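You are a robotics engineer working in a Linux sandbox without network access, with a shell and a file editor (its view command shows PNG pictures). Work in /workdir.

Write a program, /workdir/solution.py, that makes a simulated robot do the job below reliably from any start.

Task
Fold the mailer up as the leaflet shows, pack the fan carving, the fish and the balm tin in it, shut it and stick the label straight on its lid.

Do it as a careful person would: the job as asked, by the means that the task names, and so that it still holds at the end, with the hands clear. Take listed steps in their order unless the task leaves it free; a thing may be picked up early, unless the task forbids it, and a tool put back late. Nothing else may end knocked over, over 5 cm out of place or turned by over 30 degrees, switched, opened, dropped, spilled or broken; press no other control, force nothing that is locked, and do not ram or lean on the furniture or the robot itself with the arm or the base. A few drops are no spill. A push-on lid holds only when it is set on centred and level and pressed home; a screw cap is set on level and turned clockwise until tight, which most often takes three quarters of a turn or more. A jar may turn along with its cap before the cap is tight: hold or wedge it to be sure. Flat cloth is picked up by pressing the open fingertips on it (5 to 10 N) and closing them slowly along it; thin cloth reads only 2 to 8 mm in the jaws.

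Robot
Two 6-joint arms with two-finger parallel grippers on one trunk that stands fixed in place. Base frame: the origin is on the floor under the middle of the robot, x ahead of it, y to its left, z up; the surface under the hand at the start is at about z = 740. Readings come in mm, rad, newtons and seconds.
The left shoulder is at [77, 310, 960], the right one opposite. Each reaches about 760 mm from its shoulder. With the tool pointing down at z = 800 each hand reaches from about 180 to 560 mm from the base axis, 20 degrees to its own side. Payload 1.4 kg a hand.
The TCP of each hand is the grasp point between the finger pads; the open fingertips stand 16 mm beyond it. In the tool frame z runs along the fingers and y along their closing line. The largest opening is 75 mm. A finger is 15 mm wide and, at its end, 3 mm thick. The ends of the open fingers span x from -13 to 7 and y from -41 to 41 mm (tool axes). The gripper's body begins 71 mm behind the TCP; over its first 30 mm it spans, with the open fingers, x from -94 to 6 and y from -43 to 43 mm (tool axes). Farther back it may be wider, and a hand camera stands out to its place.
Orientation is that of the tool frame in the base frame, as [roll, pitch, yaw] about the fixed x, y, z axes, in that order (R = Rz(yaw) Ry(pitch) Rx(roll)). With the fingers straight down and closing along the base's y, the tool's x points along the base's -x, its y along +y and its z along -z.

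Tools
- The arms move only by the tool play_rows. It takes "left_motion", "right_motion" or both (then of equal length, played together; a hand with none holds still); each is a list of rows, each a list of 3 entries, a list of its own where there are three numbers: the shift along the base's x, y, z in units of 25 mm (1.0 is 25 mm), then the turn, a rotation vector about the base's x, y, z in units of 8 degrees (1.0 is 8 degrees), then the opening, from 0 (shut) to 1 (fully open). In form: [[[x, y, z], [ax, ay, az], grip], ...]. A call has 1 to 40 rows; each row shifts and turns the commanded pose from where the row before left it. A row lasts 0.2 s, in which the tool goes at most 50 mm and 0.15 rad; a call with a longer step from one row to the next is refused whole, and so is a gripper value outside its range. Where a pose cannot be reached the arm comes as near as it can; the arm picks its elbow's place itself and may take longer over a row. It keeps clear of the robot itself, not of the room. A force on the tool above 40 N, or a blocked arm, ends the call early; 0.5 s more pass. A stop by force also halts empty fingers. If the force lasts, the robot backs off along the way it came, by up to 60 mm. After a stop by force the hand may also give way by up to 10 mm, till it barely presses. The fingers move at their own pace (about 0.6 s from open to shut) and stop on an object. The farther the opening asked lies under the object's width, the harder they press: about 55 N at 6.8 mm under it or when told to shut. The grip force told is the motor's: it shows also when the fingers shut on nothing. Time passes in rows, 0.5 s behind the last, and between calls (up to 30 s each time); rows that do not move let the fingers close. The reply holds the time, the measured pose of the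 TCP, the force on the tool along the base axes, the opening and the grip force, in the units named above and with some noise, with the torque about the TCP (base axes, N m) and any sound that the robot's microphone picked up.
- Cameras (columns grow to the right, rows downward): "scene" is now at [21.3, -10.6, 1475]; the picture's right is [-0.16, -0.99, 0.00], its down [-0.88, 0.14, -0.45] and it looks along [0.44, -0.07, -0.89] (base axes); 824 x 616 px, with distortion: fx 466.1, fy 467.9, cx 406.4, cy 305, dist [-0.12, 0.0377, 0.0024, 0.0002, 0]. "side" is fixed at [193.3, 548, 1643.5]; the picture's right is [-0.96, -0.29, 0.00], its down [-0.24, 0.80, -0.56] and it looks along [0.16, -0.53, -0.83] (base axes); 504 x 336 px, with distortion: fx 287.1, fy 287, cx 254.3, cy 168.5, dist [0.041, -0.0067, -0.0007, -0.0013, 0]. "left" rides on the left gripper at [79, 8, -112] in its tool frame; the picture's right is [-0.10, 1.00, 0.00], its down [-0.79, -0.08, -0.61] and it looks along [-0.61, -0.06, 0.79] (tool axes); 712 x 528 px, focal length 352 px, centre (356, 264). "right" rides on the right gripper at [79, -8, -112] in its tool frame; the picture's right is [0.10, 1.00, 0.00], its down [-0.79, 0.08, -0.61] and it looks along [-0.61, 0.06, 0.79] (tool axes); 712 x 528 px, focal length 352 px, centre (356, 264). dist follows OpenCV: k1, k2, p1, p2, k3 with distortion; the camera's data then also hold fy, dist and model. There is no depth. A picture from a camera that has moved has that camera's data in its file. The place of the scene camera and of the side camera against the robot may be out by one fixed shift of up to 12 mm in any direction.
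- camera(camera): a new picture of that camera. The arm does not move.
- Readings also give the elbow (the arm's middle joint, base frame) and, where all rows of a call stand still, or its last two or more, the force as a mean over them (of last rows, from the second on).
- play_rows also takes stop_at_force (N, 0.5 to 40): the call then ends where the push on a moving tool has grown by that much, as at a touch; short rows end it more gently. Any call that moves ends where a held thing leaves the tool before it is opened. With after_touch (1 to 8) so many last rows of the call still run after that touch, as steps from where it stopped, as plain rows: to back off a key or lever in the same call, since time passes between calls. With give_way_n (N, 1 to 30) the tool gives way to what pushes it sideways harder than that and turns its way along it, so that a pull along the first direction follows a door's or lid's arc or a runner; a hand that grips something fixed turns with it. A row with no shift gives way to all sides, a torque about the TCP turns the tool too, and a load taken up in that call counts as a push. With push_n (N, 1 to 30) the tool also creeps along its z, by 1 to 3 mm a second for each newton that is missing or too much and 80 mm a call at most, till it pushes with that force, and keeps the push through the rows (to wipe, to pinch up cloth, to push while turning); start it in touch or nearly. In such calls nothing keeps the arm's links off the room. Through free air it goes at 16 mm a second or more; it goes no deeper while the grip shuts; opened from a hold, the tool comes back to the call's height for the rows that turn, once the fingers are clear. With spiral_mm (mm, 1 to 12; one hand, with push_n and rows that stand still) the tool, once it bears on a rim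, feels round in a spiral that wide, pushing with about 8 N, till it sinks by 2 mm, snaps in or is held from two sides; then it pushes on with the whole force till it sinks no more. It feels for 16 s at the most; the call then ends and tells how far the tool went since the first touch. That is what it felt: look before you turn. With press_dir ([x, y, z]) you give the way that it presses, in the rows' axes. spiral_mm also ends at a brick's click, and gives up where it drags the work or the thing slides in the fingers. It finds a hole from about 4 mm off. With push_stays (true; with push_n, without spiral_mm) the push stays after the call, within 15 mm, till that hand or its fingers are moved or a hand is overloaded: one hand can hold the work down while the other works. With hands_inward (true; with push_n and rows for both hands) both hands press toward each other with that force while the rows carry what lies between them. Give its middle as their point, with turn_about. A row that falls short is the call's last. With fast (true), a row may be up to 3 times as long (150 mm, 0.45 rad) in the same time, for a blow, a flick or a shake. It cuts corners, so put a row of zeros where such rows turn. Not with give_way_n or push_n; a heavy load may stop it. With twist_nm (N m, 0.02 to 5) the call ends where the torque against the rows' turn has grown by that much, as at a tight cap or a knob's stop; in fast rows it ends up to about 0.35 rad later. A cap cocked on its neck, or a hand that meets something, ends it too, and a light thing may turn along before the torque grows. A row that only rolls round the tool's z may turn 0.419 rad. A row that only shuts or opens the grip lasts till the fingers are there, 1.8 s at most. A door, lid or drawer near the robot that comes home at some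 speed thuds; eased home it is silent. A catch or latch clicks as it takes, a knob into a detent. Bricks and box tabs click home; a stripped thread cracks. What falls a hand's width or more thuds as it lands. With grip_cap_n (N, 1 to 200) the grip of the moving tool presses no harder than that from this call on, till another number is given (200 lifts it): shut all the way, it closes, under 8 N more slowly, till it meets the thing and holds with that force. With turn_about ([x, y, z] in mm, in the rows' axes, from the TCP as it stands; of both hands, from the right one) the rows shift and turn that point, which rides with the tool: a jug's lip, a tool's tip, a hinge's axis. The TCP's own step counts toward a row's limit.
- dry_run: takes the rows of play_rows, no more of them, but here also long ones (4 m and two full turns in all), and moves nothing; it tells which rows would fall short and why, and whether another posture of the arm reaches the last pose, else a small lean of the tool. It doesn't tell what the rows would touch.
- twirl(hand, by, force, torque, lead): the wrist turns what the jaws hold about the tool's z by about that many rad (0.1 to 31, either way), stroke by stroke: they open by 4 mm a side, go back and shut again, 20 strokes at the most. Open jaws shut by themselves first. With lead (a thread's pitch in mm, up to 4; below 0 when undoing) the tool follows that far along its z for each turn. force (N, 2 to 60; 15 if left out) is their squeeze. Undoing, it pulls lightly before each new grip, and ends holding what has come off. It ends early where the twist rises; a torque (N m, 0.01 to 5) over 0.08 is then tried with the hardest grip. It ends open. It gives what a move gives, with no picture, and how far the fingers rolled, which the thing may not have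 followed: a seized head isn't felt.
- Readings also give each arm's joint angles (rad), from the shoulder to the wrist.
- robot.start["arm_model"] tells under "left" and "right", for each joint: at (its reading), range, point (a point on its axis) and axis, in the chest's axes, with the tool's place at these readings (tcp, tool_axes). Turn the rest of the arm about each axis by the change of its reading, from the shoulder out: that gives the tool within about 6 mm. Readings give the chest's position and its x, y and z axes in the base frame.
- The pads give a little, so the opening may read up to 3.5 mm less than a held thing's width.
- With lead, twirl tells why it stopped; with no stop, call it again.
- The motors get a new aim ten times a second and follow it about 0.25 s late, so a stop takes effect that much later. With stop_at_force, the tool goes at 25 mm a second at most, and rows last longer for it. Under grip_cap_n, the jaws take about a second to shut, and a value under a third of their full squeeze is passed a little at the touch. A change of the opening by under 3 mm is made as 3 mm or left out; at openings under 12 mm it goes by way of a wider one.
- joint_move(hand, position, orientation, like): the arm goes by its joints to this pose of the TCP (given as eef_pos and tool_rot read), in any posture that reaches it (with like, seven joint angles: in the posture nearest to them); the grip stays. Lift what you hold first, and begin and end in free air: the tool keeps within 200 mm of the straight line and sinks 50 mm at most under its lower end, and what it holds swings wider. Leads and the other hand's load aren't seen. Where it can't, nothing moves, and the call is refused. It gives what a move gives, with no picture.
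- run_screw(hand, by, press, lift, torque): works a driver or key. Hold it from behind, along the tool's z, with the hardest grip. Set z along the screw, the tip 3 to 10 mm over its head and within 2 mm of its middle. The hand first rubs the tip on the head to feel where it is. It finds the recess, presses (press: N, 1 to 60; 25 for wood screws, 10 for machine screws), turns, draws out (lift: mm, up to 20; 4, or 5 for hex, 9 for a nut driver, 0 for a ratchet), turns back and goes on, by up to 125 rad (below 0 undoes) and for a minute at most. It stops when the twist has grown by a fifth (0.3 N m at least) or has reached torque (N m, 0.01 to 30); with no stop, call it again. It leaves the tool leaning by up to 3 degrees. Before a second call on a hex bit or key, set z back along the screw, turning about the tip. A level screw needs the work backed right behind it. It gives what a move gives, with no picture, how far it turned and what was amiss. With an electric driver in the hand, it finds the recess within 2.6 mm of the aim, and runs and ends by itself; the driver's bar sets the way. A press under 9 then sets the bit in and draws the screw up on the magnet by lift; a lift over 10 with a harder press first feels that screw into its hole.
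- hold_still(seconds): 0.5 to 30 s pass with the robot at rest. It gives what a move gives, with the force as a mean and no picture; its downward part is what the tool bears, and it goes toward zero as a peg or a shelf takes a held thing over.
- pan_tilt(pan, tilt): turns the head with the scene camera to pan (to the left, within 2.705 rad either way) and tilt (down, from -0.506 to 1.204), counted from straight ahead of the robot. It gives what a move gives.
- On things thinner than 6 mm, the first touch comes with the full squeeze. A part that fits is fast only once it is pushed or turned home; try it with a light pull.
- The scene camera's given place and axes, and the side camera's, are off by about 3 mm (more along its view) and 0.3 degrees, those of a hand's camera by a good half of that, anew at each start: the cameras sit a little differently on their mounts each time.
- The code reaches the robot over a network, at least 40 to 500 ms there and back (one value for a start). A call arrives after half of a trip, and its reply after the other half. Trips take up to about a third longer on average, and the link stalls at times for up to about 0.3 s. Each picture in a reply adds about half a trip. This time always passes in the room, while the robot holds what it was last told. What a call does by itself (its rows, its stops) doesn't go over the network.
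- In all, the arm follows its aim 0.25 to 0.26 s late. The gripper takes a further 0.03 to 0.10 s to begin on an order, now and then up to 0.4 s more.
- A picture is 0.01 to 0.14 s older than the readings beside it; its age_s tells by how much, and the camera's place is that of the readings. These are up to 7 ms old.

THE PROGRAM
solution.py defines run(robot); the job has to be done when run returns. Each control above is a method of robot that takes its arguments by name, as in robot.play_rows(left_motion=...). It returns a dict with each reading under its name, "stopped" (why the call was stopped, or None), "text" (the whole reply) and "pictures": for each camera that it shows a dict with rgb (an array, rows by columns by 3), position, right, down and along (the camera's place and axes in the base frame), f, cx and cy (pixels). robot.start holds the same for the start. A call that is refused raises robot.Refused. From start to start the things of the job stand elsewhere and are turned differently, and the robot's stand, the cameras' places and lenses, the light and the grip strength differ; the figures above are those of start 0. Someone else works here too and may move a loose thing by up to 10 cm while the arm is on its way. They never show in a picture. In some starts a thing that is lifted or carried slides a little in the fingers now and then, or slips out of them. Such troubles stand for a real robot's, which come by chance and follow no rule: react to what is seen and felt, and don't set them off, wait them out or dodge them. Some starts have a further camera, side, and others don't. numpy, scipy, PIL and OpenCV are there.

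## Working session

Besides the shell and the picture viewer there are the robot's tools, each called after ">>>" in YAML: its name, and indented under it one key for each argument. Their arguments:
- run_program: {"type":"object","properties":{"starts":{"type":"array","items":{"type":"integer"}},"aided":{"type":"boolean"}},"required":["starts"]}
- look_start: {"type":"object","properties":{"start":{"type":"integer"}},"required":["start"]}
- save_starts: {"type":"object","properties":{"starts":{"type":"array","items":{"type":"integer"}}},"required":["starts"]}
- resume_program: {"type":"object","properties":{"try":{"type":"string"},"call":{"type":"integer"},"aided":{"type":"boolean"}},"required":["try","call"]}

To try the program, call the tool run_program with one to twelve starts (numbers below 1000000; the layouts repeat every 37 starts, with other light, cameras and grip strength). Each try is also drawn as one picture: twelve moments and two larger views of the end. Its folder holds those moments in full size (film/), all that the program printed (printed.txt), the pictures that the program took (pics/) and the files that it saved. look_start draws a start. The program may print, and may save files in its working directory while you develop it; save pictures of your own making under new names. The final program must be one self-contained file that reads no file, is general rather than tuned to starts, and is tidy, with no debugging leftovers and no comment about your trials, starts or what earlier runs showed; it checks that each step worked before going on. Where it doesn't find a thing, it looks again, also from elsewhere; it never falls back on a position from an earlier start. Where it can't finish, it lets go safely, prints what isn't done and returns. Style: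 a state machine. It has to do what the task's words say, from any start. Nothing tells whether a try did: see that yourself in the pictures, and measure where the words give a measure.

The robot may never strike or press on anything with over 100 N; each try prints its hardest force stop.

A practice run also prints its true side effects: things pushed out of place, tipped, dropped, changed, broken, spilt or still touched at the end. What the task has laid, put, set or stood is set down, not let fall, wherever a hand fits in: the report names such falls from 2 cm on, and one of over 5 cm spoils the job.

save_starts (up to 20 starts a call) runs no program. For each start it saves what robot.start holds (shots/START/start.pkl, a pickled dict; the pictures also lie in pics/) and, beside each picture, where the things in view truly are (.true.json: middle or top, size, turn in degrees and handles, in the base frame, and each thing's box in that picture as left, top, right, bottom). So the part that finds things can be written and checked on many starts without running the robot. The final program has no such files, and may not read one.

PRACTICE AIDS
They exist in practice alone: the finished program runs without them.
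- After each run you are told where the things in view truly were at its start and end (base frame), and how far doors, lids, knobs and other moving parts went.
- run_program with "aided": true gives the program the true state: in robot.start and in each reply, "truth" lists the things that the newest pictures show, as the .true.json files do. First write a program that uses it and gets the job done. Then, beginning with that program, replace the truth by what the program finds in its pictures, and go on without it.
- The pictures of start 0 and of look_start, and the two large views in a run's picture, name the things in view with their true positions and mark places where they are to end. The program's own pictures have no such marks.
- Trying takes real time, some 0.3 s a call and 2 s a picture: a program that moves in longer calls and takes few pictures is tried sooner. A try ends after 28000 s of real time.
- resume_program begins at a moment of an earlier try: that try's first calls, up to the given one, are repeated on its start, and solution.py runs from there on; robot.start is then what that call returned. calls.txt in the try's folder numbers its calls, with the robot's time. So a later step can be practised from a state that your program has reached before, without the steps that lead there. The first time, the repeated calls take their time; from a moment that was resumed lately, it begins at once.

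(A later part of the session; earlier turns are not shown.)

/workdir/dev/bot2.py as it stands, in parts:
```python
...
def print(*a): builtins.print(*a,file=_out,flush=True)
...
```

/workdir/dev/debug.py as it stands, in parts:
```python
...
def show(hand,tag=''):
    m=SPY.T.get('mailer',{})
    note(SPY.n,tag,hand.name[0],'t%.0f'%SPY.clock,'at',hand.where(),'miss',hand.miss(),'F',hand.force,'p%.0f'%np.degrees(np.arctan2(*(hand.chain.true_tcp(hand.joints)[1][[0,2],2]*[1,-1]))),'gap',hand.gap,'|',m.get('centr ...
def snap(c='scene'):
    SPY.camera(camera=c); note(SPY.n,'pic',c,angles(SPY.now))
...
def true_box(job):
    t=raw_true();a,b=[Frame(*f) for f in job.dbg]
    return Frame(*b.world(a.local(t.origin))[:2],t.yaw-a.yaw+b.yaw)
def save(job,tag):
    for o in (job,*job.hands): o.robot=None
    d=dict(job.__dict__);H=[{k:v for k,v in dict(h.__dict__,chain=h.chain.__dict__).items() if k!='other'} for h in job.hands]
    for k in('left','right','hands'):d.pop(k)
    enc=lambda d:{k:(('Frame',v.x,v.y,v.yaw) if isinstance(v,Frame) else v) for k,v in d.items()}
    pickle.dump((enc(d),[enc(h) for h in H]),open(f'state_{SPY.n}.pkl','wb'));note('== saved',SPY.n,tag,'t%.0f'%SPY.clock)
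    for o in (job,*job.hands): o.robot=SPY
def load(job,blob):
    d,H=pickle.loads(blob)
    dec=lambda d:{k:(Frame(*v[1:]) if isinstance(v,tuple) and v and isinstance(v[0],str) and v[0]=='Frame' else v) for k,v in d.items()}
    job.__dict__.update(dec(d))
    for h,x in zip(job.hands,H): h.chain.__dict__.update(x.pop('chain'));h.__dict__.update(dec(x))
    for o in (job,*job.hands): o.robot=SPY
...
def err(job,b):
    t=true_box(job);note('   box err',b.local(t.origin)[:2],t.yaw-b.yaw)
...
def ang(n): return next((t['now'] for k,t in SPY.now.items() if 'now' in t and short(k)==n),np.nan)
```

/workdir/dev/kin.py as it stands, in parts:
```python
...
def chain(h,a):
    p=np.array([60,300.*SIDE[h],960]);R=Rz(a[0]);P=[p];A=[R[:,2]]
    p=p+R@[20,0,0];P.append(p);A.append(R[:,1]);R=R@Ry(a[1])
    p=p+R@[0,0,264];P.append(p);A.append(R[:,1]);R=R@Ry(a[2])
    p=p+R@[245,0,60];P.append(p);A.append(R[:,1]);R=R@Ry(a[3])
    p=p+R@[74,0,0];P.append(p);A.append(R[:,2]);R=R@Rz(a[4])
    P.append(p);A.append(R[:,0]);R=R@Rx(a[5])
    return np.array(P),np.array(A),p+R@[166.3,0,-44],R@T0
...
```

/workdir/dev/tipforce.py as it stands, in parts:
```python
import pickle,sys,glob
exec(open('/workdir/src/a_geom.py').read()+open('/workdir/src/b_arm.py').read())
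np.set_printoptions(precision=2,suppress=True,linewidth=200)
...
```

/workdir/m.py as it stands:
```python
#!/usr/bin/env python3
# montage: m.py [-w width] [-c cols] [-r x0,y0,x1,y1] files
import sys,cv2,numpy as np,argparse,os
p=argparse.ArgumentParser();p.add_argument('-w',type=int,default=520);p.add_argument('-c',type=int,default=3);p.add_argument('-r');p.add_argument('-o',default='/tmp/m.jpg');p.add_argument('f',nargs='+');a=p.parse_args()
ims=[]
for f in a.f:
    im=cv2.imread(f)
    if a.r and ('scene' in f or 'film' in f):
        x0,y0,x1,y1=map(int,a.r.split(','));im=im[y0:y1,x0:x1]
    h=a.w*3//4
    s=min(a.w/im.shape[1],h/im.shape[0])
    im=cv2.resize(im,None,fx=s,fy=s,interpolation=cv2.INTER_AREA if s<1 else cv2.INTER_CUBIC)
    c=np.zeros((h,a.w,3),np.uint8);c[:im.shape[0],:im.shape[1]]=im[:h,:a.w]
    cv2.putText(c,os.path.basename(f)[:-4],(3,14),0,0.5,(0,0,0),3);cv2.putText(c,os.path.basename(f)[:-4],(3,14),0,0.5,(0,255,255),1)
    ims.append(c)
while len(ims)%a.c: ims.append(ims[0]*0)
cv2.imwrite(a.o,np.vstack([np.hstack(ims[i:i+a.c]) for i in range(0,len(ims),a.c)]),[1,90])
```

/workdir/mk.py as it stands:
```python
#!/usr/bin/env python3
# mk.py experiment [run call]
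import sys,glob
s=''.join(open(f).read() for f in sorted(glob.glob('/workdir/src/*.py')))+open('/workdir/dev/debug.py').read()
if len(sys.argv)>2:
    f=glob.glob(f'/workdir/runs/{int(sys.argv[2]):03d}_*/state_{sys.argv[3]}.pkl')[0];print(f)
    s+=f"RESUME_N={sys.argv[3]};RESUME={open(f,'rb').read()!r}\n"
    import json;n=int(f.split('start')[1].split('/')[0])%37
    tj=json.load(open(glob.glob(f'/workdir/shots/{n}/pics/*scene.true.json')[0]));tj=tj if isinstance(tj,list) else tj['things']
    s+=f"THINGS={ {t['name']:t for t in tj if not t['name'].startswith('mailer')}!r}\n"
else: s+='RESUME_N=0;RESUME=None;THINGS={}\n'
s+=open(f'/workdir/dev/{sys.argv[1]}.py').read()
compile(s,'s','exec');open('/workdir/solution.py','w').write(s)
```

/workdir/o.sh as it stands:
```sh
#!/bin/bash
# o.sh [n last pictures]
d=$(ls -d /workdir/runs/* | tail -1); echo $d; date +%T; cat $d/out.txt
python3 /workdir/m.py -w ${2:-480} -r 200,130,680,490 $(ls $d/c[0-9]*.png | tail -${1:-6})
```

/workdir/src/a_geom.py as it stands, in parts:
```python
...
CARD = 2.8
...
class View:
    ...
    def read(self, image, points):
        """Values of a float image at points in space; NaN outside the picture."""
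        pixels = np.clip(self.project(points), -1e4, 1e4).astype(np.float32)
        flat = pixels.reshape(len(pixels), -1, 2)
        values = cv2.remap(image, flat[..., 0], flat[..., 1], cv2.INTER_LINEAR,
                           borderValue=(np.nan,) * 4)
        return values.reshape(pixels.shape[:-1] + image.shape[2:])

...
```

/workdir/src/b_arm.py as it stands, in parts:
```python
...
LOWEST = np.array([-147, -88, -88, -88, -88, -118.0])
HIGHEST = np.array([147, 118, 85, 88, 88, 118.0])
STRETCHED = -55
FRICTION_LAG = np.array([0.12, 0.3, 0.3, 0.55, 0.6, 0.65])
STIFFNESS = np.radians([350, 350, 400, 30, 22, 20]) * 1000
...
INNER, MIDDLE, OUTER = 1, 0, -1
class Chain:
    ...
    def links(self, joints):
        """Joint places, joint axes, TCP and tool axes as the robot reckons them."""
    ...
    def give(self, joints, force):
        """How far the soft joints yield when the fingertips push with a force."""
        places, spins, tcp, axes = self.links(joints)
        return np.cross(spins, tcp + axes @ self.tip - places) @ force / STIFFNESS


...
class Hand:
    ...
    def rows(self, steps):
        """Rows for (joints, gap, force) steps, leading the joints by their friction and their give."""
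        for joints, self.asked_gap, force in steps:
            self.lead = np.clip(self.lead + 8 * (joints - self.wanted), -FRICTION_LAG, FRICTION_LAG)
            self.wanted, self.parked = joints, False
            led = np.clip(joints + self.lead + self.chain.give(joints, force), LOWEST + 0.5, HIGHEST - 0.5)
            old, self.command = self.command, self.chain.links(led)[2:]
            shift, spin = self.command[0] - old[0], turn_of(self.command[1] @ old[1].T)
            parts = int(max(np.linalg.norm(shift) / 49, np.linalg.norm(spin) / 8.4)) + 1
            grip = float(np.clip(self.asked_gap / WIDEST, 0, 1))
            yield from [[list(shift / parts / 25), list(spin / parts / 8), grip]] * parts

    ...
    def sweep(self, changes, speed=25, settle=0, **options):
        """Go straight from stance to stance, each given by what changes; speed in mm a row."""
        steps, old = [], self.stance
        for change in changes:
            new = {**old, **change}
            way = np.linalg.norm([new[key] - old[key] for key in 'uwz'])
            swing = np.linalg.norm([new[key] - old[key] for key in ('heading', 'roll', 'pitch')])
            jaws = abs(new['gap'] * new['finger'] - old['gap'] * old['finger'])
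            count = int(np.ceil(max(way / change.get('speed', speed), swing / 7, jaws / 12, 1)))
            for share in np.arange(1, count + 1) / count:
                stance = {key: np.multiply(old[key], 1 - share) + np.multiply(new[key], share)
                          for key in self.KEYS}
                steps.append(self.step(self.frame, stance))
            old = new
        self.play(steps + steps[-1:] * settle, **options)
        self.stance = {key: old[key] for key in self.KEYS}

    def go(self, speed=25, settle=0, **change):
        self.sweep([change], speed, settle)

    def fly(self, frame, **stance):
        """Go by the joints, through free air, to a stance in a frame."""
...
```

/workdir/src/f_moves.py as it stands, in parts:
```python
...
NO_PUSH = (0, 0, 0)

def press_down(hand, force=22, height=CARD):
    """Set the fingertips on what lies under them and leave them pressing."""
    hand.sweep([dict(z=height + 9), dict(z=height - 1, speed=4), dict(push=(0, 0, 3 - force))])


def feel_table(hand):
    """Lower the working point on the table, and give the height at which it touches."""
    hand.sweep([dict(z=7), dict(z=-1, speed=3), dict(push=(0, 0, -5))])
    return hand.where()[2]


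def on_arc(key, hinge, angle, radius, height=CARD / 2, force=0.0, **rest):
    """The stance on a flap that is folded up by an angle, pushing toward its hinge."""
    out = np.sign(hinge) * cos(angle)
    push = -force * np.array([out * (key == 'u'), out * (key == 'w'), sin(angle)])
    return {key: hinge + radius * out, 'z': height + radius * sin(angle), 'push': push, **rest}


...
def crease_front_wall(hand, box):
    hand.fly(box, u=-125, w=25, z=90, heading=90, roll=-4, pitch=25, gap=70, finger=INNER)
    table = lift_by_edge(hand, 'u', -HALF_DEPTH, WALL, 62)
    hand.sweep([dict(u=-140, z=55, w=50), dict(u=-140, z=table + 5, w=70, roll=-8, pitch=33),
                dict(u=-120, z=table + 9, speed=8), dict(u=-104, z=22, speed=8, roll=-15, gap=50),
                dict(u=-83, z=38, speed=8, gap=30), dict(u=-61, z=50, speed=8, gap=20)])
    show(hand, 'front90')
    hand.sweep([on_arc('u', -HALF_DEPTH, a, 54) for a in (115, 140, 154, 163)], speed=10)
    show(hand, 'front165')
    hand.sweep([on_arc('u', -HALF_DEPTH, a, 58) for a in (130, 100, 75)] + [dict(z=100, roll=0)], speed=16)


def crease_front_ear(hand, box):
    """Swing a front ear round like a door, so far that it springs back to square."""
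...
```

>>> run_program:
  starts: [28,3,7]
  aided: true

```text
start 28: the program ran to its end; ended at 329 s after 251 calls; force stops 0; side effects: none; picture: runs/030_start28/film.png
truly, at the start (base frame, mm): mailer middle [341.0, -122.0, 741.0], turned -86.0 degrees; fan carving middle [563.0, 209.0, 757.0], turned -92.0 degrees; mailer inside top [345.0, -122.0, 743.0], turned -86.0 degrees; fish middle [483.0, 213.0, 757.0], turned -92.0 degrees; balm tin middle [403.0, 215.0, 757.0], turned -92.0 degrees; label middle [462.0, -435.0, 815.0], turned -90.0 degrees; mailer front wall middle [243.0, -130.0, 741.0], turned to 0.0 degrees (shut 90.0, open 0.0); mailer back wall middle [439.0, -115.0, 741.0], turned to -0.0 degrees (shut 90.0, open 0.0); mailer right outer wall middle [351.0, -257.0, 741.0], turned to 0.0 degrees (shut 90.0, open 0.0); mailer left outer wall middle [331.0, 12.0, 741.0], turned to 0.0 degrees (shut 90.0, open 0.0); yellow duster middle [308.0, 366.0, 758.0], its own corners [[218.0, 404.0, 741.0], [199.0, 359.0, 741.0], [398.0, 365.0, 741.0], [348.0, 435.0, 743.0]], 31% lying open; mailer right front ear middle [253.0, -252.0, 741.0], turned to -0.0 degrees (shut 90.0, open 0.0); mailer left front ear middle [235.0, -7.0, 741.0], turned to -0.0 degrees (shut 90.0, open 0.0); mailer right back ear middle [446.0, -238.0, 741.0], turned to 0.0 degrees (shut 90.0, open 0.0); mailer left back ear middle [428.0, 7.0, 741.0], turned to 0.0 degrees (shut 90.0, open 0.0); mailer right wall top middle [354.0, -297.0, 741.0], turned to 0.0 degrees (shut 90.0, open 0.0)
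truly, at the end (base frame, mm): mailer middle [341.0, -122.0, 741.0], turned -86.0 degrees; fan carving middle [563.0, 209.0, 757.0], turned -92.0 degrees; mailer inside top [345.0, -122.0, 743.0], turned -86.0 degrees; fish middle [483.0, 213.0, 757.0], turned -92.0 degrees; balm tin middle [403.0, 215.0, 757.0], turned -92.0 degrees; label middle [462.0, -435.0, 815.0], turned -90.0 degrees; mailer left inner wall middle [325.0, 91.0, 741.0], turned to 0.0 degrees (shut 90.0, open 0.0); mailer right inner wall middle [357.0, -336.0, 741.0], turned to 0.0 degrees (shut 90.0, open 0.0); mailer left wall top middle [328.0, 52.0, 741.0], turned to 0.0 degrees (shut 90.0, open 0.0); mailer right wall top middle [354.0, -297.0, 741.0], turned to 0.0 degrees (shut 90.0, open 0.0); mailer left outer wall middle [331.0, 12.0, 741.0], turned to 0.0 degrees (shut 90.0, open 0.0); label feeder middle [500.0, -435.0, 777.0], turned -90.0 degrees; order board middle [483.0, 212.0, 744.0], turned -92.0 degrees; mailer right outer wall middle [351.0, -257.0, 741.0], turned to 0.0 degrees (shut 90.0, open 0.0); mailer left back ear middle [428.0, 7.0, 741.0], turned to 0.0 degrees (shut 90.0, open 0.0); mailer right front ear middle [253.0, -252.0, 741.0], turned to -0.0 degrees (shut 90.0, open 0.0)
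truly, parts that move: mailer front wall turns from 90 (shut) to 0 (open) degrees: 0 at the start, 0 to 0 on the way, 0 at the end; mailer back wall turns from 90 (shut) to 0 (open) degrees: -0 at the start, -0 to -0 on the way, -0 at the end; mailer right outer wall turns from 90 (shut) to 0 (open) degrees: 0 at the start, 0 to 0 on the way, 0 at the end; mailer left outer wall turns from 90 (shut) to 0 (open) degrees: 0 at the start, 0 to 0 on the way, 0 at the end; mailer right front ear turns from 90 (shut) to 0 (open) degrees: -0 at the start, -0 to -0 on the way, -0 at the end; mailer left front ear turns from 90 (shut) to 0 (open) degrees: -0 at the start, -0 to -0 on the way, -0 at the end; mailer right back ear turns from 90 (shut) to 0 (open) degrees: 0 at the start, 0 to 0 on the way, 0 at the end; mailer left back ear turns from 90 (shut) to 0 (open) degrees: 0 at the start, 0 to 0 on the way, 0 at the end

start 3: the program ran to its end; ended at 329 s after 251 calls; force stops 0; side effects: none; picture: runs/030_start3/film.png
truly, at the start (base frame, mm): mailer middle [340.0, -166.0, 741.0], turned -89.0 degrees; fan carving middle [553.0, 155.0, 757.0], turned -93.0 degrees; mailer inside top [344.0, -166.0, 743.0], turned -89.0 degrees; fish middle [473.0, 160.0, 757.0], turned -93.0 degrees; balm tin middle [393.0, 164.0, 757.0], turned -93.0 degrees; label middle [462.0, -485.0, 815.0], turned -90.0 degrees; mailer right outer wall middle [342.0, -301.0, 741.0], turned to 0.0 degrees (shut 90.0, open 0.0); mailer front wall middle [242.0, -168.0, 741.0], turned to 0.0 degrees (shut 90.0, open 0.0); mailer right front ear middle [245.0, -291.0, 741.0], turned to -0.0 degrees (shut 90.0, open 0.0); mailer back wall middle [438.0,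 -165.0, 741.0], turned to -0.0 degrees (shut 90.0, open 0.0); mailer right wall top middle [343.0, -341.0, 741.0], turned to 0.0 degrees (shut 90.0, open 0.0); mailer right back ear middle [439.0, -288.0, 741.0], turned to 0.0 degrees (shut 90.0, open 0.0); yellow duster middle [308.0, 316.0, 758.0], its own corners [[218.0, 354.0, 741.0], [199.0, 309.0, 741.0], [398.0, 315.0, 741.0], [348.0, 385.0, 743.0]], 31% lying open; mailer right inner wall middle [343.0, -381.0, 741.0], turned to 0.0 degrees (shut 90.0, open 0.0); mailer left outer wall middle [338.0, -31.0, 741.0], turned to 0.0 degrees (shut 90.0, open 0.0); mailer left front ear middle [241.0, -45.0, 741.0], turned to -0.0 degrees (shut 90.0, open 0.0)
truly, at the end (base frame, mm): mailer middle [340.0, -166.0, 741.0], turned -89.0 degrees; fan carving middle [553.0, 155.0, 757.0], turned -93.0 degrees; mailer inside top [344.0, -166.0, 743.0], turned -89.0 degrees; fish middle [473.0, 160.0, 757.0], turned -93.0 degrees; balm tin middle [393.0, 164.0, 757.0], turned -93.0 degrees; label middle [462.0, -485.0, 815.0], turned -90.0 degrees; mailer left back ear middle [434.0, -42.0, 741.0], turned to 0.0 degrees (shut 90.0, open 0.0); mailer left outer wall middle [338.0, -31.0, 741.0], turned to 0.0 degrees (shut 90.0, open 0.0); mailer back wall middle [438.0, -165.0, 741.0], turned to -0.0 degrees (shut 90.0, open 0.0); mailer left wall top middle [337.0, 8.0, 741.0], turned to 0.0 degrees (shut 90.0, open 0.0); mailer left lid wing middle [532.0, -49.0, 741.0], turned to 0.0 degrees (shut 90.0, open 0.0); mailer left inner wall middle [336.0, 48.0, 741.0], turned to 0.0 degrees (shut 90.0, open 0.0); mailer left front ear middle [241.0, -45.0, 741.0], turned to -0.0 degrees (shut 90.0, open 0.0); yellow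 duster middle [308.0, 316.0, 758.0], its own corners [[218.0, 354.0, 741.0], [199.0, 309.0, 741.0], [398.0, 315.0, 741.0], [348.0, 385.0, 743.0]], 31% lying open; mailer lid middle [534.0, -163.0, 741.0], turned to -0.0 degrees (shut 90.0, open 0.0); mailer front wall middle [242.0, -168.0, 741.0], turned to 0.0 degrees (shut 90.0, open 0.0)
truly, parts that move: mailer right outer wall turns from 90 (shut) to 0 (open) degrees: 0 at the start, 0 to 0 on the way, 0 at the end; mailer front wall turns from 90 (shut) to 0 (open) degrees: 0 at the start, 0 to 0 on the way, 0 at the end; mailer right front ear turns from 90 (shut) to 0 (open) degrees: -0 at the start, -0 to -0 on the way, -0 at the end; mailer back wall turns from 90 (shut) to 0 (open) degrees: -0 at the start, -0 to -0 on the way, -0 at the end; mailer right wall top turns from 90 (shut) to 0 (open) degrees: 0 at the start, 0 to 0 on the way, 0 at the end; mailer right back ear turns from 90 (shut) to 0 (open) degrees: 0 at the start, 0 to 0 on the way, 0 at the end; mailer right inner wall turns from 90 (shut) to 0 (open) degrees: 0 at the start, 0 to 0 on the way, 0 at the end; mailer left outer wall turns from 90 (shut) to 0 (open) degrees: 0 at the start, 0 to 0 on the way, 0 at the end

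start 7: the program ran to its end; ended at 317 s after 251 calls; force stops 0; side effects: none; picture: runs/030_start7/film.png
truly, at the start (base frame, mm): mailer middle [359.0, -23.0, 741.0], turned -100.0 degrees; fan carving middle [543.0, 319.0, 757.0], turned -90.0 degrees; mailer inside top [363.0, -23.0, 743.0], turned -100.0 degrees; fish middle [463.0, 321.0, 757.0], turned -90.0 degrees; balm tin middle [383.0, 320.0, 757.0], turned -90.0 degrees; label middle [458.0, -317.0, 815.0], turned -86.0 degrees; mailer left inner wall middle [397.0, 188.0, 741.0], turned to 0.0 degrees (shut 90.0, open 0.0); mailer left wall top middle [390.0, 149.0, 741.0], turned to 0.0 degrees (shut 90.0, open 0.0); order board middle [463.0, 320.0, 744.0], turned -90.0 degrees; mailer left outer wall middle [383.0, 110.0, 741.0], turned to 0.0 degrees (shut 90.0, open 0.0); mailer left front ear middle [285.0, 115.0, 741.0], turned to -0.0 degrees (shut 90.0, open 0.0); mailer right front ear middle [242.0, -126.0, 741.0], turned to -0.0 degrees (shut 90.0, open 0.0); mailer front wall middle [263.0, -5.0, 741.0], turned to 0.0 degrees (shut 90.0, open 0.0); mailer right outer wall middle [335.0, -156.0, 741.0], turned to 0.0 degrees (shut 90.0, open 0.0); mailer right wall top middle [328.0, -195.0, 741.0], turned to 0.0 degrees (shut 90.0, open 0.0); yellow duster middle [308.0, 466.0, 758.0], its own corners [[218.0, 504.0, 741.0], [199.0, 459.0, 741.0], [398.0, 465.0, 741.0], [348.0, 535.0, 743.0]], 31% lying open
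truly, at the end (base frame, mm): mailer middle [359.0, -23.0, 741.0], turned -100.0 degrees; fan carving middle [543.0, 319.0, 757.0], turned -90.0 degrees; mailer inside top [363.0, -23.0, 743.0], turned -100.0 degrees; fish middle [463.0, 321.0, 757.0], turned -90.0 degrees; balm tin middle [383.0, 320.0, 757.0], turned -90.0 degrees; label middle [458.0, -317.0, 815.0], turned -86.0 degrees; yellow duster middle [308.0, 466.0, 758.0], its own corners [[218.0, 504.0, 741.0], [199.0, 459.0, 741.0], [398.0, 465.0, 741.0], [348.0, 535.0, 743.0]], 31% lying open; mailer right outer wall middle [335.0, -156.0, 741.0], turned to 0.0 degrees (shut 90.0, open 0.0); mailer right wall top middle [328.0, -195.0, 741.0], turned to 0.0 degrees (shut 90.0, open 0.0); mailer right back ear middle [432.0, -160.0, 741.0], turned to 0.0 degrees (shut 90.0, open 0.0); mailer right front ear middle [242.0, -126.0, 741.0], turned to -0.0 degrees (shut 90.0, open 0.0); mailer right inner wall middle [321.0, -233.0, 741.0], turned to 0.0 degrees (shut 90.0, open 0.0); mailer back wall middle [456.0, -40.0, 741.0], turned to -0.0 degrees (shut 90.0, open 0.0); mailer front wall middle [263.0, -5.0, 741.0], turned to 0.0 degrees (shut 90.0, open 0.0); mailer right lid wing middle [530.0, -170.0, 741.0], turned to 0.0 degrees (shut 90.0, open 0.0); mailer lid middle [550.0, -57.0, 741.0], turned to -0.0 degrees (shut 90.0, open 0.0)
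truly, parts that move: mailer left inner wall turns from 90 (shut) to 0 (open) degrees: 0 at the start, 0 to 0 on the way, 0 at the end; mailer left wall top turns from 90 (shut) to 0 (open) degrees: 0 at the start, 0 to 0 on the way, 0 at the end; mailer left outer wall turns from 90 (shut) to 0 (open) degrees: 0 at the start, 0 to 0 on the way, 0 at the end; mailer left front ear turns from 90 (shut) to 0 (open) degrees: -0 at the start, -0 to -0 on the way, -0 at the end; mailer right front ear turns from 90 (shut) to 0 (open) degrees: -0 at the start, -0 to -0 on the way, -0 at the end; mailer front wall turns from 90 (shut) to 0 (open) degrees: 0 at the start, 0 to 0 on the way, 0 at the end; mailer right outer wall turns from 90 (shut) to 0 (open) degrees: 0 at the start, 0 to 0 on the way, 0 at the end; mailer right wall top turns from 90 (shut) to 0 (open) degrees: 0 at the start, 0 to 0 on the way, 0 at the end
```

```bash
cd /workdir && python3 - <<'E'
import pickle,glob,numpy as np
np.set_printoptions(precision=2,suppress=True,linewidth=220)
for f in sorted(glob.glob('runs/030*/lag.pkl'))[:1]:
    D=pickle.load(open(f,'rb'));print(f,len(D),D[0]['side'])
    for r in D:
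        j=r['j'];print('dip %4.0f'%(j[1:4].sum()),'d4 %6.1f'%(j-r['j0'])[3],'dt %.1f'%(r['t'][1]-r['t'][0]),'lag4',np.array([(m-r['cmd'])[3] for m in r['m']]),'all',r['m'][0]-r['cmd'])
E
```

```text
runs/030_start28/lag.pkl 70 1
dip   81 d4  -11.0 dt 2.1 lag4 [0.42] all [-0.23  0.26 -0.1   0.42  1.2  -1.55]
dip   91 d4   11.6 dt 1.1 lag4 [-1.62 -0.36 -0.35 -0.31] all [-0.02 -0.29  0.25 -1.62 -0.71 -0.32]
dip   89 d4   -1.7 dt 0.9 lag4 [0.88] all [ 0.05  0.43 -0.34  0.88 -1.    0.73]
dip   79 d4  -11.9 dt 1.1 lag4 [1.72 0.53 0.53 0.53] all [-0.03  0.32 -0.39  1.72 -0.63  0.64]
dip   78 d4    0.5 dt 1.0 lag4 [-0.71] all [-0.02 -0.19  0.15 -0.71 -0.46  0.72]
dip   76 d4   -3.0 dt 0.9 lag4 [1.49 0.51 0.5  0.49] all [-0.06  0.67 -0.72  1.49  0.62  0.31]
dip   46 d4  -40.2 dt 2.4 lag4 [1.11] all [ 0.33  0.32 -0.26  1.11 -0.95  0.89]
dip   43 d4   -0.3 dt 1.9 lag4 [-0.85 -0.8  -0.84 -0.82] all [ 0.17  0.39 -0.25 -0.85 -0.76  0.62]
dip   47 d4    4.6 dt 0.9 lag4 [-1.61] all [-0.03 -0.01  0.29 -1.61 -1.3  -0.38]
dip   46 d4   -7.9 dt 1.5 lag4 [0.95 0.55 0.66 0.56] all [-0.05 -0.12 -0.1   0.95 -0.42  0.14]
dip   46 d4   -0.1 dt 1.0 lag4 [0.73] all [ 0.3   0.08  0.03  0.73 -0.83  0.56]
dip   46 d4   -3.6 dt 1.7 lag4 [0.92 0.79 0.85 0.89] all [ 0.07 -0.18  0.25  0.92 -0.65  0.37]
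dip   94 d4   67.8 dt 3.8 lag4 [-1.18] all [-0.09 -0.55  0.59 -1.18 -0.84 -1.34]
dip   94 d4   -4.7 dt 0.9 lag4 [1.39 0.41 0.39 0.34] all [ 0.03 -0.37 -0.06  1.39 -0.34 -0.39]
dip   99 d4    6.7 dt 1.4 lag4 [-1.29] all [-0.16 -0.71  0.77 -1.29 -0.75  0.58]
dip   99 d4    3.6 dt 1.9 lag4 [-0.45 -0.1  -0.09 -0.07] all [-0.07 -0.3   0.27 -0.45  0.56  0.61]
dip   99 d4    5.7 dt 1.1 lag4 [-0.93] all [-0.02  0.19  0.34 -0.93  0.4   0.42]
dip   95 d4   -8.9 dt 1.8 lag4 [0.5  0.02 0.02 0.03] all [-0.01  0.05  0.12  0.5  -0.58  0.61]
dip   66 d4  -36.5 dt 3.4 lag4 [1.29] all [ 0.05  0.12 -0.23  1.29 -0.99  1.47]
dip   81 d4   18.1 dt 1.5 lag4 [-1.13 -0.07 -0.16 -0.16] all [-0.17 -0.54  0.23 -1.13  0.91 -0.82]
dip   85 d4    4.2 dt 0.9 lag4 [-1.09] all [ 0.04 -0.49  0.39 -1.09  0.7  -0.62]
dip   90 d4    2.5 dt 1.4 lag4 [-0.76 -0.24 -0.2  -0.31] all [ 0.12 -0.47  0.39 -0.76  0.66  0.71]
dip   91 d4    1.1 dt 0.9 lag4 [-0.55] all [-0.06 -0.35  0.23 -0.55  0.65 -0.61]
dip   91 d4    0.9 dt 0.9 lag4 [-0.6  -0.44 -0.43 -0.46] all [ 0.   -0.24  0.32 -0.6   0.36 -0.27]
dip   80 d4  -11.5 dt 2.2 lag4 [0.76] all [-0.1   0.28 -0.29  0.76  1.23 -1.76]
dip   84 d4    5.7 dt 1.0 lag4 [-1.09 -0.25 -0.25 -0.35] all [ 0.01 -0.46  0.39 -1.09 -0.74  0.56]
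dip   68 d4  -20.5 dt 1.3 lag4 [2.22] all [-0.02  0.14 -0.26  2.22  0.75  0.6 ]
dip   66 d4   -0.8 dt 1.2 lag4 [0.86 0.76 0.73 0.74] all [ 0.22  0.11 -0.22  0.86 -1.15 -0.47]
dip   60 d4  -11.8 dt 1.1 lag4 [1.97] all [ 0.37  0.12 -0.38  1.97 -1.93  0.99]
dip   50 d4  -11.4 dt 1.1 lag4 [2.09 0.96 0.95 0.93] all [ 0.01  0.1  -0.37  2.09  0.51 -0.5 ]
dip   80 d4   39.7 dt 2.1 lag4 [-0.74] all [ 0.1  -0.1   0.14 -0.74  0.58 -0.47]
dip   83 d4   -0.3 dt 1.2 lag4 [0.66 0.55 0.55 0.54] all [ 0.02  0.23 -0.33  0.66  0.68 -0.84]
dip   93 d4    7.7 dt 1.1 lag4 [-1.38] all [ 0.08 -0.55  0.45 -1.38  1.77 -1.02]
dip   82 d4   -9.5 dt 1.4 lag4 [1.08 0.34 0.34 0.33] all [ 0.12 -0.04  0.03  1.08 -1.28  0.86]
dip   82 d4    3.5 dt 1.1 lag4 [-0.72] all [ 0.07 -0.23  0.16 -0.72  0.   -0.43]
dip   69 d4  -16.5 dt 1.3 lag4 [1.67 0.46 0.44 0.44] all [ 0.13  0.28 -0.42  1.67  0.64  0.88]
dip   61 d4   -7.6 dt 1.5 lag4 [0.92] all [ 0.21 -0.46 -0.01  0.92 -1.65  0.65]
dip   53 d4   -9.8 dt 1.1 lag4 [1.82 0.79 0.91 0.89] all [ 0.01 -0.03 -0.2   1.82 -0.33 -0.54]
dip   54 d4    4.8 dt 1.1 lag4 [-1.06] all [ 0.24  0.15 -0.17 -1.06 -0.74  1.03]
dip   67 d4    7.0 dt 1.7 lag4 [-0.9  -0.74 -0.85 -0.83] all [-0.05 -0.47  0.43 -0.9  -0.31  0.47]
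dip   60 d4   -6.8 dt 1.1 lag4 [1.39] all [ 0.11  0.23 -0.24  1.39 -1.14 -0.41]
dip   61 d4   -3.2 dt 1.3 lag4 [0.67 0.58 0.6  0.64] all [ 0.03 -0.28  0.36  0.67  0.51 -0.27]
dip   85 d4   37.2 dt 2.4 lag4 [-1.82] all [ 0.04 -0.44  0.55 -1.82  0.64 -1.43]
dip   93 d4    9.2 dt 1.1 lag4 [-1.42 -0.41 -0.4  -0.37] all [ 0.02 -0.29  0.34 -1.42  0.94 -0.62]
dip   91 d4   -3.5 dt 0.9 lag4 [1.13] all [-0.11  0.16 -0.15  1.13  1.34 -0.72]
dip   92 d4    5.6 dt 1.2 lag4 [-1.22 -0.44 -0.43 -0.41] all [ 0.14 -0.65  0.58 -1.22  0.   -0.31]
dip   94 d4    5.8 dt 1.4 lag4 [-0.67] all [ 0.11 -0.36  0.18 -0.67 -0.54 -0.52]
dip   94 d4   -4.0 dt 1.5 lag4 [0.66 0.62 0.61 0.65] all [ 0.15  0.29 -0.27  0.66  0.12  0.69]
dip   61 d4  -41.5 dt 2.2 lag4 [1.49] all [ 0.15  0.18 -0.29  1.49 -1.41  2.09]
dip   59 d4   -3.9 dt 0.9 lag4 [1.38 0.81 0.79 0.79] all [ 0.11  0.22 -0.37  1.38  0.6   0.24]
dip   59 d4    0.1 dt 1.1 lag4 [-0.11] all [-0.09 -0.27  0.17 -0.11  0.76 -0.78]
dip   59 d4   -2.1 dt 1.1 lag4 [0.91 0.81 0.81 0.81] all [-0.06 -0.29 -0.01  0.91  0.68 -0.46]
dip   59 d4   -0.1 dt 0.9 lag4 [0.63] all [ 0.25 -0.23  0.25  0.63 -0.66  0.8 ]
dip   59 d4   -6.2 dt 1.1 lag4 [1.44 0.72 0.67 0.77] all [ 0.15 -0.26 -0.2   1.44 -0.55  0.63]
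dip   46 d4  -10.0 dt 2.1 lag4 [1.3] all [ 0.17  0.26 -0.51  1.3  -1.06  1.84]
dip   46 d4   -9.7 dt 1.1 lag4 [2.1  0.68 0.66 0.73] all [-0.23 -0.53 -0.09  2.1   1.15 -0.87]
dip   46 d4   -1.0 dt 1.3 lag4 [0.81] all [-0.29 -0.18  0.08  0.81  1.01 -0.58]
dip   48 d4    3.8 dt 1.1 lag4 [-0.78 -0.51 -0.51 -0.49] all [-0.02 -0.24  0.02 -0.78 -0.79 -0.33]
dip   50 d4    3.9 dt 1.1 lag4 [-0.61] all [-0.01 -0.1   0.07 -0.61 -0.65 -0.43]
dip   51 d4    0.7 dt 1.0 lag4 [-0.68 -0.57 -0.54 -0.66] all [-0.16  0.23 -0.26 -0.68 -0.22  0.56]
dip   87 d4   55.9 dt 2.3 lag4 [-2.07] all [ 0.08 -0.32  0.43 -2.07 -0.45 -1.17]
dip   87 d4    3.4 dt 1.1 lag4 [-0.51 -0.2  -0.15 -0.2 ] all [ 0.03  0.36 -0.02 -0.51 -0.19 -0.44]
dip   85 d4   -4.6 dt 1.0 lag4 [0.88] all [ 0.02  0.15 -0.11  0.88 -0.62  0.73]
dip   84 d4   -5.7 dt 1.4 lag4 [1.06 0.48 0.47 0.47] all [ 0.13  0.23 -0.37  1.06 -0.57  0.59]
dip   84 d4    0.8 dt 1.7 lag4 [-0.36] all [ 0.03 -0.27  0.16 -0.36 -0.44  0.49]
dip   86 d4    1.5 dt 1.2 lag4 [-0.51 -0.12 -0.13 -0.1 ] all [-0.08 -0.43  0.25 -0.51  1.82 -0.98]
dip  101 d4   15.8 dt 2.3 lag4 [-1.59] all [ 0.07 -0.32  0.27 -1.59  1.11 -1.81]
dip  108 d4    7.1 dt 1.2 lag4 [-1.07 -0.52 -0.52 -0.45] all [ 0.18 -0.57  0.42 -1.07 -0.52 -0.6 ]
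dip  108 d4    6.1 dt 1.1 lag4 [-1.18] all [ 0.15  0.05  0.32 -1.18 -0.43 -0.47]
dip  107 d4   -1.5 dt 1.1 lag4 [0.62 0.37 0.34 0.33] all [-0.04  0.33 -0.36  0.62  1.63 -0.81]
```

```bash
cd /workdir && python3 - <<'E'
import pickle,glob,numpy as np
np.set_printoptions(precision=3,suppress=True,linewidth=220)
from scipy.optimize import least_squares
for f in sorted(glob.glob('runs/030*/lag.pkl')):
    D=pickle.load(open(f,'rb'));print(f,len(D),D[0]['side'])
    dt=np.array([r['t'][1]-r['t'][0] for r in D]);base=dt.min()
    n=np.maximum(np.round((dt-base)/0.2)+1,1)
    d=np.array([r['j']-r['j0'] for r in D]);lag=np.array([r['cmd']-r['m'][0] for r in D])
    st=np.array([(r['cmd']-r['m'][-1])*np.sign(r['j']-r['j0']) for r in D if len(r['m'])>1]);big=np.array([abs(r['j']-r['j0'])>1.5 for r in D if len(r['m'])>1])
    print(' static',np.array([np.median(st[big[:,j],j]) for j in range(6)]),np.array([np.std(st[big[:,j],j]) for j in range(6)]))
    for j in range(6):
        k=abs(d[:,j])>1.5
        def e(p): 
            T=n[k]*0.2;return np.sign(d[k,j])*p[0]+d[k,j]/T*p[1]*(1-np.exp(-T/p[1]))*np.exp(-0.32/p[1])+p[2]-lag[k,j]
        r=least_squares(e,[0.3,0.2,0],loss='soft_l1',f_scale=0.2);print('  ',j,r.x,np.std(r.fun).round(2))
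E
```

```text
runs/030_start28/lag.pkl 70 1
 static [-0.048  0.196  0.137  0.469  0.435  0.411] [0.075 0.151 0.165 0.256 0.17  0.148]
   0 [ 0.001  0.101 -0.015] 0.13
   1 [0.212 0.107 0.088] 0.17
   2 [ 0.152  0.119 -0.036] 0.16
   3 [ 0.561  0.21  -0.082] 0.29
   4 [ 0.437  0.21  -0.034] 0.41
   5 [ 0.427  0.195 -0.017] 0.16
runs/030_start3/lag.pkl 70 -1
 static [0.051 0.15  0.193 0.596 0.492 0.509] [0.125 0.221 0.291 0.292 0.169 0.159]
   0 [ 0.094  0.009 -0.12 ] 0.12
   1 [0.187 0.102 0.03 ] 0.22
   2 [ 0.168  0.123 -0.214] 0.21
   3 [0.498 0.227 0.119] 0.47
   4 [0.6   0.202 0.087] 0.33
   5 [ 0.533  0.206 -0.049] 0.27
runs/030_start7/lag.pkl 70 -1
 static [0.01  0.179 0.08  0.482 0.423 0.52 ] [0.135 0.189 0.288 0.243 0.119 0.177]
   0 [ 0.082  0.047 -0.085] 0.1
   1 [0.169 0.127 0.121] 0.16
   2 [ 0.11   0.123 -0.171] 0.19
   3 [0.614 0.205 0.08 ] 0.46
   4 [0.571 0.177 0.048] 0.34
   5 [ 0.6    0.193 -0.156] 0.19
```

```bash
cd /workdir && python3 - <<'E'
s=open('src/b_arm.py').read()
s=s.replace("FRICTION_LAG = np.array([0.12, 0.3, 0.3, 0.55, 0.6, 0.65])","FRICTION_LAG = np.array([0.06, 0.2, 0.18, 0.55, 0.52, 0.55])\nROWS_LATE = np.array([0, 0, 0, 0.45, 0.45, 0.45])")
s=s.replace('''        """Rows for (joints, gap, force) steps, leading the joints by their friction and their give."""
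        for joints, self.asked_gap, force in steps:
''','''        """Rows for (joints, gap, force) steps, leading the joints by their friction, lateness and give."""
        for (joints, self.asked_gap, force), (coming, _, _) in zip(steps, steps[1:] + steps[-1:]):
''')
s=s.replace('''            led = np.clip(joints + self.lead + self.chain.give(joints, force), LOWEST + 0.5, HIGHEST - 0.5)
            old, self.command = self.command, self.chain.links(led)[2:]
''','''            led = joints + self.lead + ROWS_LATE * (coming - joints) + self.chain.give(joints, force)
            old, self.command = self.command, self.chain.links(np.clip(led, LOWEST + 0.5, HIGHEST - 0.5))[2:]
''')
s=s.replace("count = int(np.ceil(max(way / change.get('speed', speed), swing / 7, jaws / 12, 1)))","count = int(np.ceil(max(max(way, 3 * swing) / change.get('speed', speed), swing / 7, jaws / 12, 1)))")
open('src/b_arm.py','w').write(s)
s=open('src/f_moves.py').read()
s=s.replace('''def press_down(hand, force=22, height=CARD):''','''def press_down(hand, force=22, against=(0, 0), height=CARD):''').replace("dict(push=(0, 0, 3 - force))])","dict(push=(0, 0, 3 - force)),\n                dict(push=(*against, 3 - force))])")
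s=s.replace("hand.sweep([dict(z=7), dict(z=-1, speed=3), dict(push=(0, 0, -5))])","hand.sweep([dict(z=7), dict(z=0, speed=3), dict(push=(0, 0, -6))])")
s=s.replace("hand.fly(box, u=-125, w=25, z=90, heading=90, roll=-4, pitch=25, gap=70, finger=INNER)","hand.fly(box, u=-125, w=45, z=90, heading=90, roll=-4, pitch=35, gap=70, finger=INNER)")
s=s.replace("dict(u=-140, z=55, w=50), dict(u=-140, z=table + 5, w=70, roll=-8, pitch=33)","dict(u=-140, z=55, w=60), dict(u=-140, z=table + 5, w=75, roll=-8, pitch=38)")
open('src/f_moves.py','w').write(s)
E
cat > dev/x7.py <<'E'
def experiment(job):
    L,R=job.hands;b=true_box(job)
    L.fly(b,u=30,w=20,z=110,heading=88,pitch=38,gap=30);L.go(u=38,z=30);press_down(L,18,(-5,0));show(L,'hold')
    crease_front_wall(R,true_box(job));show(R,'front done');show(L);snap();err(job,b)
    save(job,'front')
    L.sweep([dict(push=NO_PUSH),dict(z=15),dict(w=45,u=25,pitch=30)]);press_down(L,16);show(L,'hold')
    crease_front_ear(R,true_box(job));show(R,'ear done');snap();err(job,b)
    save(job,'ear')
E
./mk.py x7 28 190
```

```text
/workdir/runs/028_start28/state_190.pkl
```

>>> resume_program:
  try: "028_start28"
  call: 190
  aided: true

```text
start 28: the program ran to its end; ended at 259 s after 33 calls; force stops 0; side effects: parcel is still touched; picture: runs/031_start28/film.png
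truly, at the start (base frame, mm): mailer middle [341.0, -122.0, 741.0], turned -86.0 degrees; fan carving middle [563.0, 209.0, 757.0], turned -92.0 degrees; mailer inside top [345.0, -122.0, 743.0], turned -86.0 degrees; fish middle [483.0, 213.0, 757.0], turned -92.0 degrees; balm tin middle [403.0, 215.0, 757.0], turned -92.0 degrees; label middle [462.0, -435.0, 815.0], turned -90.0 degrees; mailer front wall middle [243.0, -130.0, 741.0], turned to 0.0 degrees (shut 90.0, open 0.0); mailer back wall middle [439.0, -115.0, 741.0], turned to -0.0 degrees (shut 90.0, open 0.0); mailer right outer wall middle [351.0, -257.0, 741.0], turned to 0.0 degrees (shut 90.0, open 0.0); mailer left outer wall middle [331.0, 12.0, 741.0], turned to 0.0 degrees (shut 90.0, open 0.0); yellow duster middle [308.0, 366.0, 758.0], its own corners [[218.0, 404.0, 741.0], [199.0, 359.0, 741.0], [398.0, 365.0, 741.0], [348.0, 435.0, 743.0]], 31% lying open; mailer right front ear middle [253.0, -252.0, 741.0], turned to -0.0 degrees (shut 90.0, open 0.0); mailer left front ear middle [235.0, -7.0, 741.0], turned to -0.0 degrees (shut 90.0, open 0.0); mailer right back ear middle [446.0, -238.0, 741.0], turned to 0.0 degrees (shut 90.0, open 0.0); mailer left back ear middle [428.0, 7.0, 741.0], turned to 0.0 degrees (shut 90.0, open 0.0); mailer right wall top middle [354.0, -297.0, 741.0], turned to 0.0 degrees (shut 90.0, open 0.0)
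truly, at the end (base frame, mm): mailer middle [361.0, -115.0, 741.0], turned -87.0 degrees; fan carving middle [563.0, 209.0, 757.0], turned -92.0 degrees; mailer inside top [365.0, -114.0, 743.0], turned -87.0 degrees; fish middle [483.0, 213.0, 757.0], turned -92.0 degrees; balm tin middle [403.0, 215.0, 757.0], turned -92.0 degrees; label middle [462.0, -435.0, 815.0], turned -90.0 degrees; mailer right outer wall middle [368.0, -250.0, 742.0], turned to 0.1 degrees (shut 90.0, open 0.0); mailer left back ear middle [430.0, -13.0, 785.0], turned to 83.0 degrees (shut 90.0, open 0.0); mailer left outer wall middle [355.0, 20.0, 741.0], turned to 0.0 degrees (shut 90.0, open 0.0); mailer right front ear middle [270.0, -242.0, 742.0], turned to 0.1 degrees (shut 90.0, open 0.0); mailer right wall top middle [369.0, -289.0, 742.0], turned to 3.6 degrees (shut 90.0, open 0.0); mailer back wall middle [452.0, -110.0, 763.0], turned to 36.7 degrees (shut 90.0, open 0.0); mailer right back ear middle [439.0, -208.0, 785.0], turned to 85.2 degrees (shut 90.0, open 0.0); mailer right inner wall middle [371.0, -321.0, 764.0], turned to 34.6 degrees (shut 90.0, open 0.0); mailer left wall top middle [353.0, 60.0, 742.0], turned to 6.0 degrees (shut 90.0, open 0.0); mailer front wall middle [264.0, -119.0, 742.0], turned to 0.1 degrees (shut 90.0, open 0.0)
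truly, parts that move: mailer front wall turns from 90 (shut) to 0 (open) degrees: 0 at the start, 0 to 1 on the way, 0.1 at the end; mailer back wall turns from 90 (shut) to 0 (open) degrees: -0 at the start, -0 to 92.2 on the way, 36.7 at the end; mailer right outer wall turns from 90 (shut) to 0 (open) degrees: 0 at the start, 0 to 0.2 on the way, 0.1 at the end; mailer left outer wall turns from 90 (shut) to 0 (open) degrees: 0 at the start, 0 to 0.4 on the way, 0 at the end; mailer right front ear turns from 90 (shut) to 0 (open) degrees: -0 at the start, -0 to 0.2 on the way, 0.1 at the end; mailer left front ear turns from 90 (shut) to 0 (open) degrees: -0 at the start, -0 to 1.2 on the way, 1.1 at the end; mailer right back ear turns from 90 (shut) to 0 (open) degrees: 0 at the start, 0 to 91.5 on the way, 85.2 at the end; mailer left back ear turns from 90 (shut) to 0 (open) degrees: 0 at the start, 0 to 90.3 on the way, 83 at the end
```

```bash
cd /workdir && ./o.sh 3
```

```text
/workdir/runs/031_start28
10:48:04
196 hold l t221 at [34.7 20.4  0.1] miss [-3.3  0.4 -1.7] F [-0.3  7.2 23. ] p2 gap 30.0 | [358.0, -112.0, 741.0] -89.0 0 B=38 Lbe=83 Rbe=85 F=1 Ri=35 Lt=6 Lfe=1
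202 table 0.6 r t229 at [-142.2   45.5    0.6] miss [-1.7  0.5  0.6] F [-0.9 -7.  26. ] p3 gap 69.9 | [358.0, -113.0, 741.0] -89.0 0 F=1 B=38 Lbe=83 Rbe=85 Lt=6 Rt=4
204 lifted r t234 at [-83.6  54.2  61.5] miss [12.2  9.2 -5. ] F [-3.6  0.6 -0.8] p6 gap 69.9 | [361.0, -114.0, 741.0] -87.0 0 B=37 Lbe=83 Rbe=85 Lt=6 Rt=4
206 released r t235 at [-107.9   49.    69.3] miss [ 1.1  4.  -1.8] F [ 3.8 -0.6 -1.5] p4 gap 69.9 | [361.0, -114.0, 741.0] -87.0 0 B=37 Lbe=83 Rbe=85 Lt=6 Lfe=1
208 front90 r t240 at [-60.1  74.7  50. ] miss [ 0.9 -0.3 -0. ] F [-1.9  1.1  0.4] p14 gap 19.2 | [361.0, -114.0, 741.0] -87.0 0 B=37 Lbe=83 Rt=4 Rbe=85 Ri=35 Lt=6
210 front165 r t243 at [-10.2  73.9  16.8] miss [-0.3 -1.1 -0.4] F [-3.  -0.1  2.2] p14 gap 19.2 | [361.0, -115.0, 741.0] -87.0 0 B=37 Lbe=83 Rbe=85 Rt=4 Ri=35 Lt=6
212 front done r t245 at [-71.5  74.6 100. ] miss [ 5.  -0.4  0. ] F [-2.6  0.7  1.2] p0 gap 19.2 | [361.0, -115.0, 741.0] -87.0 0 B=37 Lbe=83 Rbe=85 Lt=6 Lfe=1
212  l t245 at [36.5 18.7  0.2] miss [-1.5 -1.3 -1.6] F [-1.3  6.5 19. ] p2 gap 30.0 | [361.0, -115.0, 741.0] -87.0 0 B=37 Lbe=83 Rbe=85 Lt=6 Lfe=1
213 pic scene B=37 Lbe=83 Rbe=85 Lt=6 Lfe=1
   box err [ 2.9 -2.9] 1.1
== saved 213 front t245
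  NEAR 217 left card 12 step 3/6 body left back ear
217 hold l t249 at [24.8 47.7  1. ] miss [-0.2  2.7 -0.8] F [-4.3  4.2 19.7] p2 gap 30.0 | [361.0, -115.0, 741.0] -87.0 0 Lbe=83 B=37 Lt=6 Lfe=1 Li=31 Rbe=85
221 door90 r t259 at [-19.8  95.5  20.7] miss [-0.3  0.5  0.7] F [-4.1 -0.8  1.3] p-0 gap 0.0 | [361.0, -115.0, 741.0] -87.0 0 Lbe=83 B=37 Rt=4 Rbe=85 Ri=35 Lt=6
  NEAR 223 right hand 1 step 14/19 finger finger
 line 821, in experiment
    crease_front_ear(R,true_box(job));show(R,'ear done');snap();err(job,b)
    ~~~~~~~~~~~~~~~~^^^^^^^^^^^^^^^^^
  File "solution.py", line 614, in crease_front_ear
    hand.sweep([door(a, z=18) for a in (115, 135, 150, 160)], speed=12)
    ~~~~~~~~~~^^^^^^^^^^^^^^^^^^^^^^^^^^^^^^^^^^^^^^^^^^^^^^^^^^^^^^^^^
  File "solution.py", line 284, in sweep
    self.play(steps + steps[-1:] * settle, **options)
    ~~~~~~~~~^^^^^^^^^^^^^^^^^^^^^^^^^^^^^^^^^^^^^^^^
  File "solution.py", line 790, in play
    _play(h,steps,other,**o)
    ~~~~~^^^^^^^^^^^^^^^^^^^
  File "solution.py", line 260, in play
    raise Failed('a move is out of reach: ' + trial)
<run_path>.Failed: a move is out of reach: right hand would fall short: row 13, 14, 15, 16, 17, 18, 19 (row 13: the arm would meet the other arm; short by 3.0 mm and 0.07 rad; another posture of the arm reaches the last pose)

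223 pic scene Lbe=83 Rt=4 B=37 Rbe=85 Ri=35 Lt=6
```

View /tmp/m.jpg

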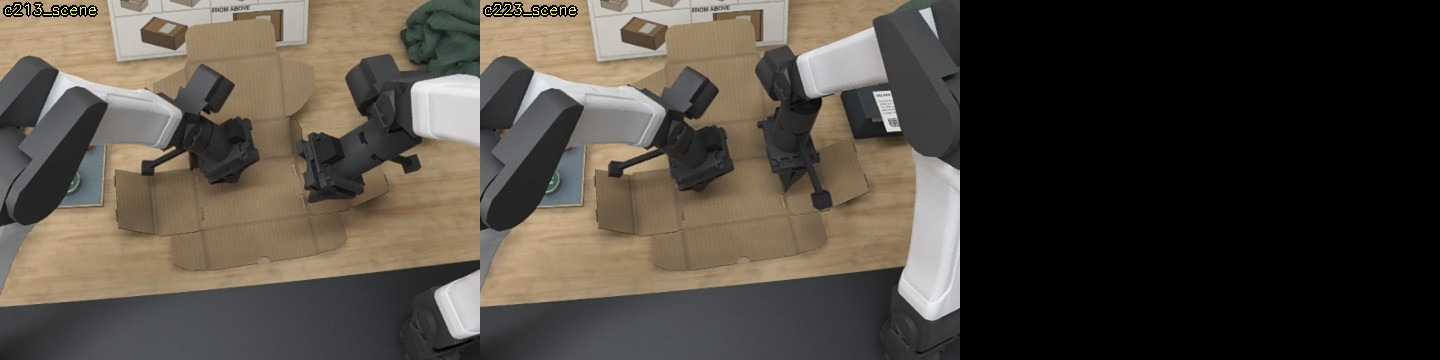

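```bash
cd /workdir && cat > dev/x7.py <<'E'
def trial(job,R,w,pitch,roll,down,force=15,gap=70):
    box=true_box(job);key='u';hinge=-61.5;length=73
    R.fly(box,u=-141,w=w,z=30,heading=90,roll=roll,pitch=pitch,gap=gap,finger=INNER)
    table=feel_table(R);show(R,'== table')
    R.go(z=table,push=(0,0,-down));show(R,'eased')
    R.sweep([dict(u=-134.5-6*(1-s),push=(force*s,0,-down)) for s in (.2,.4,.6,.8,1)]);show(R,'pushed');snap('right')
    for A in ((0,),(2,),(5,),(10,15),(22,30,38),(46,54,62)):
        R.sweep([on_arc(key,hinge,a,length,table+1.5*(a>0),force) for a in A]);show(R,'a%d'%A[-1])
        if A[-1]>9 and not ang('F')>4:break
        if A[-1]>9: break
    R.sweep([dict(push=NO_PUSH,u=-141),dict(z=30)])
def experiment(job):
    L,R=job.hands;b=true_box(job)
    L.fly(b,u=30,w=20,z=110,heading=88,pitch=38,gap=30);L.go(u=38,z=30);press_down(L,18,(-5,0));show(L,'hold')
    R.fly(b, u=-125, w=45, z=90, heading=90, roll=-4, pitch=35, gap=70, finger=INNER)
    trial(job,R,45,35,-4,6)
    trial(job,R,45,35,-6,0)
    trial(job,R,55,20,-6,0)
    trial(job,R,55,20,-6,0,9)
E
./mk.py x7 28 190
```

```text
/workdir/runs/028_start28/state_190.pkl
```

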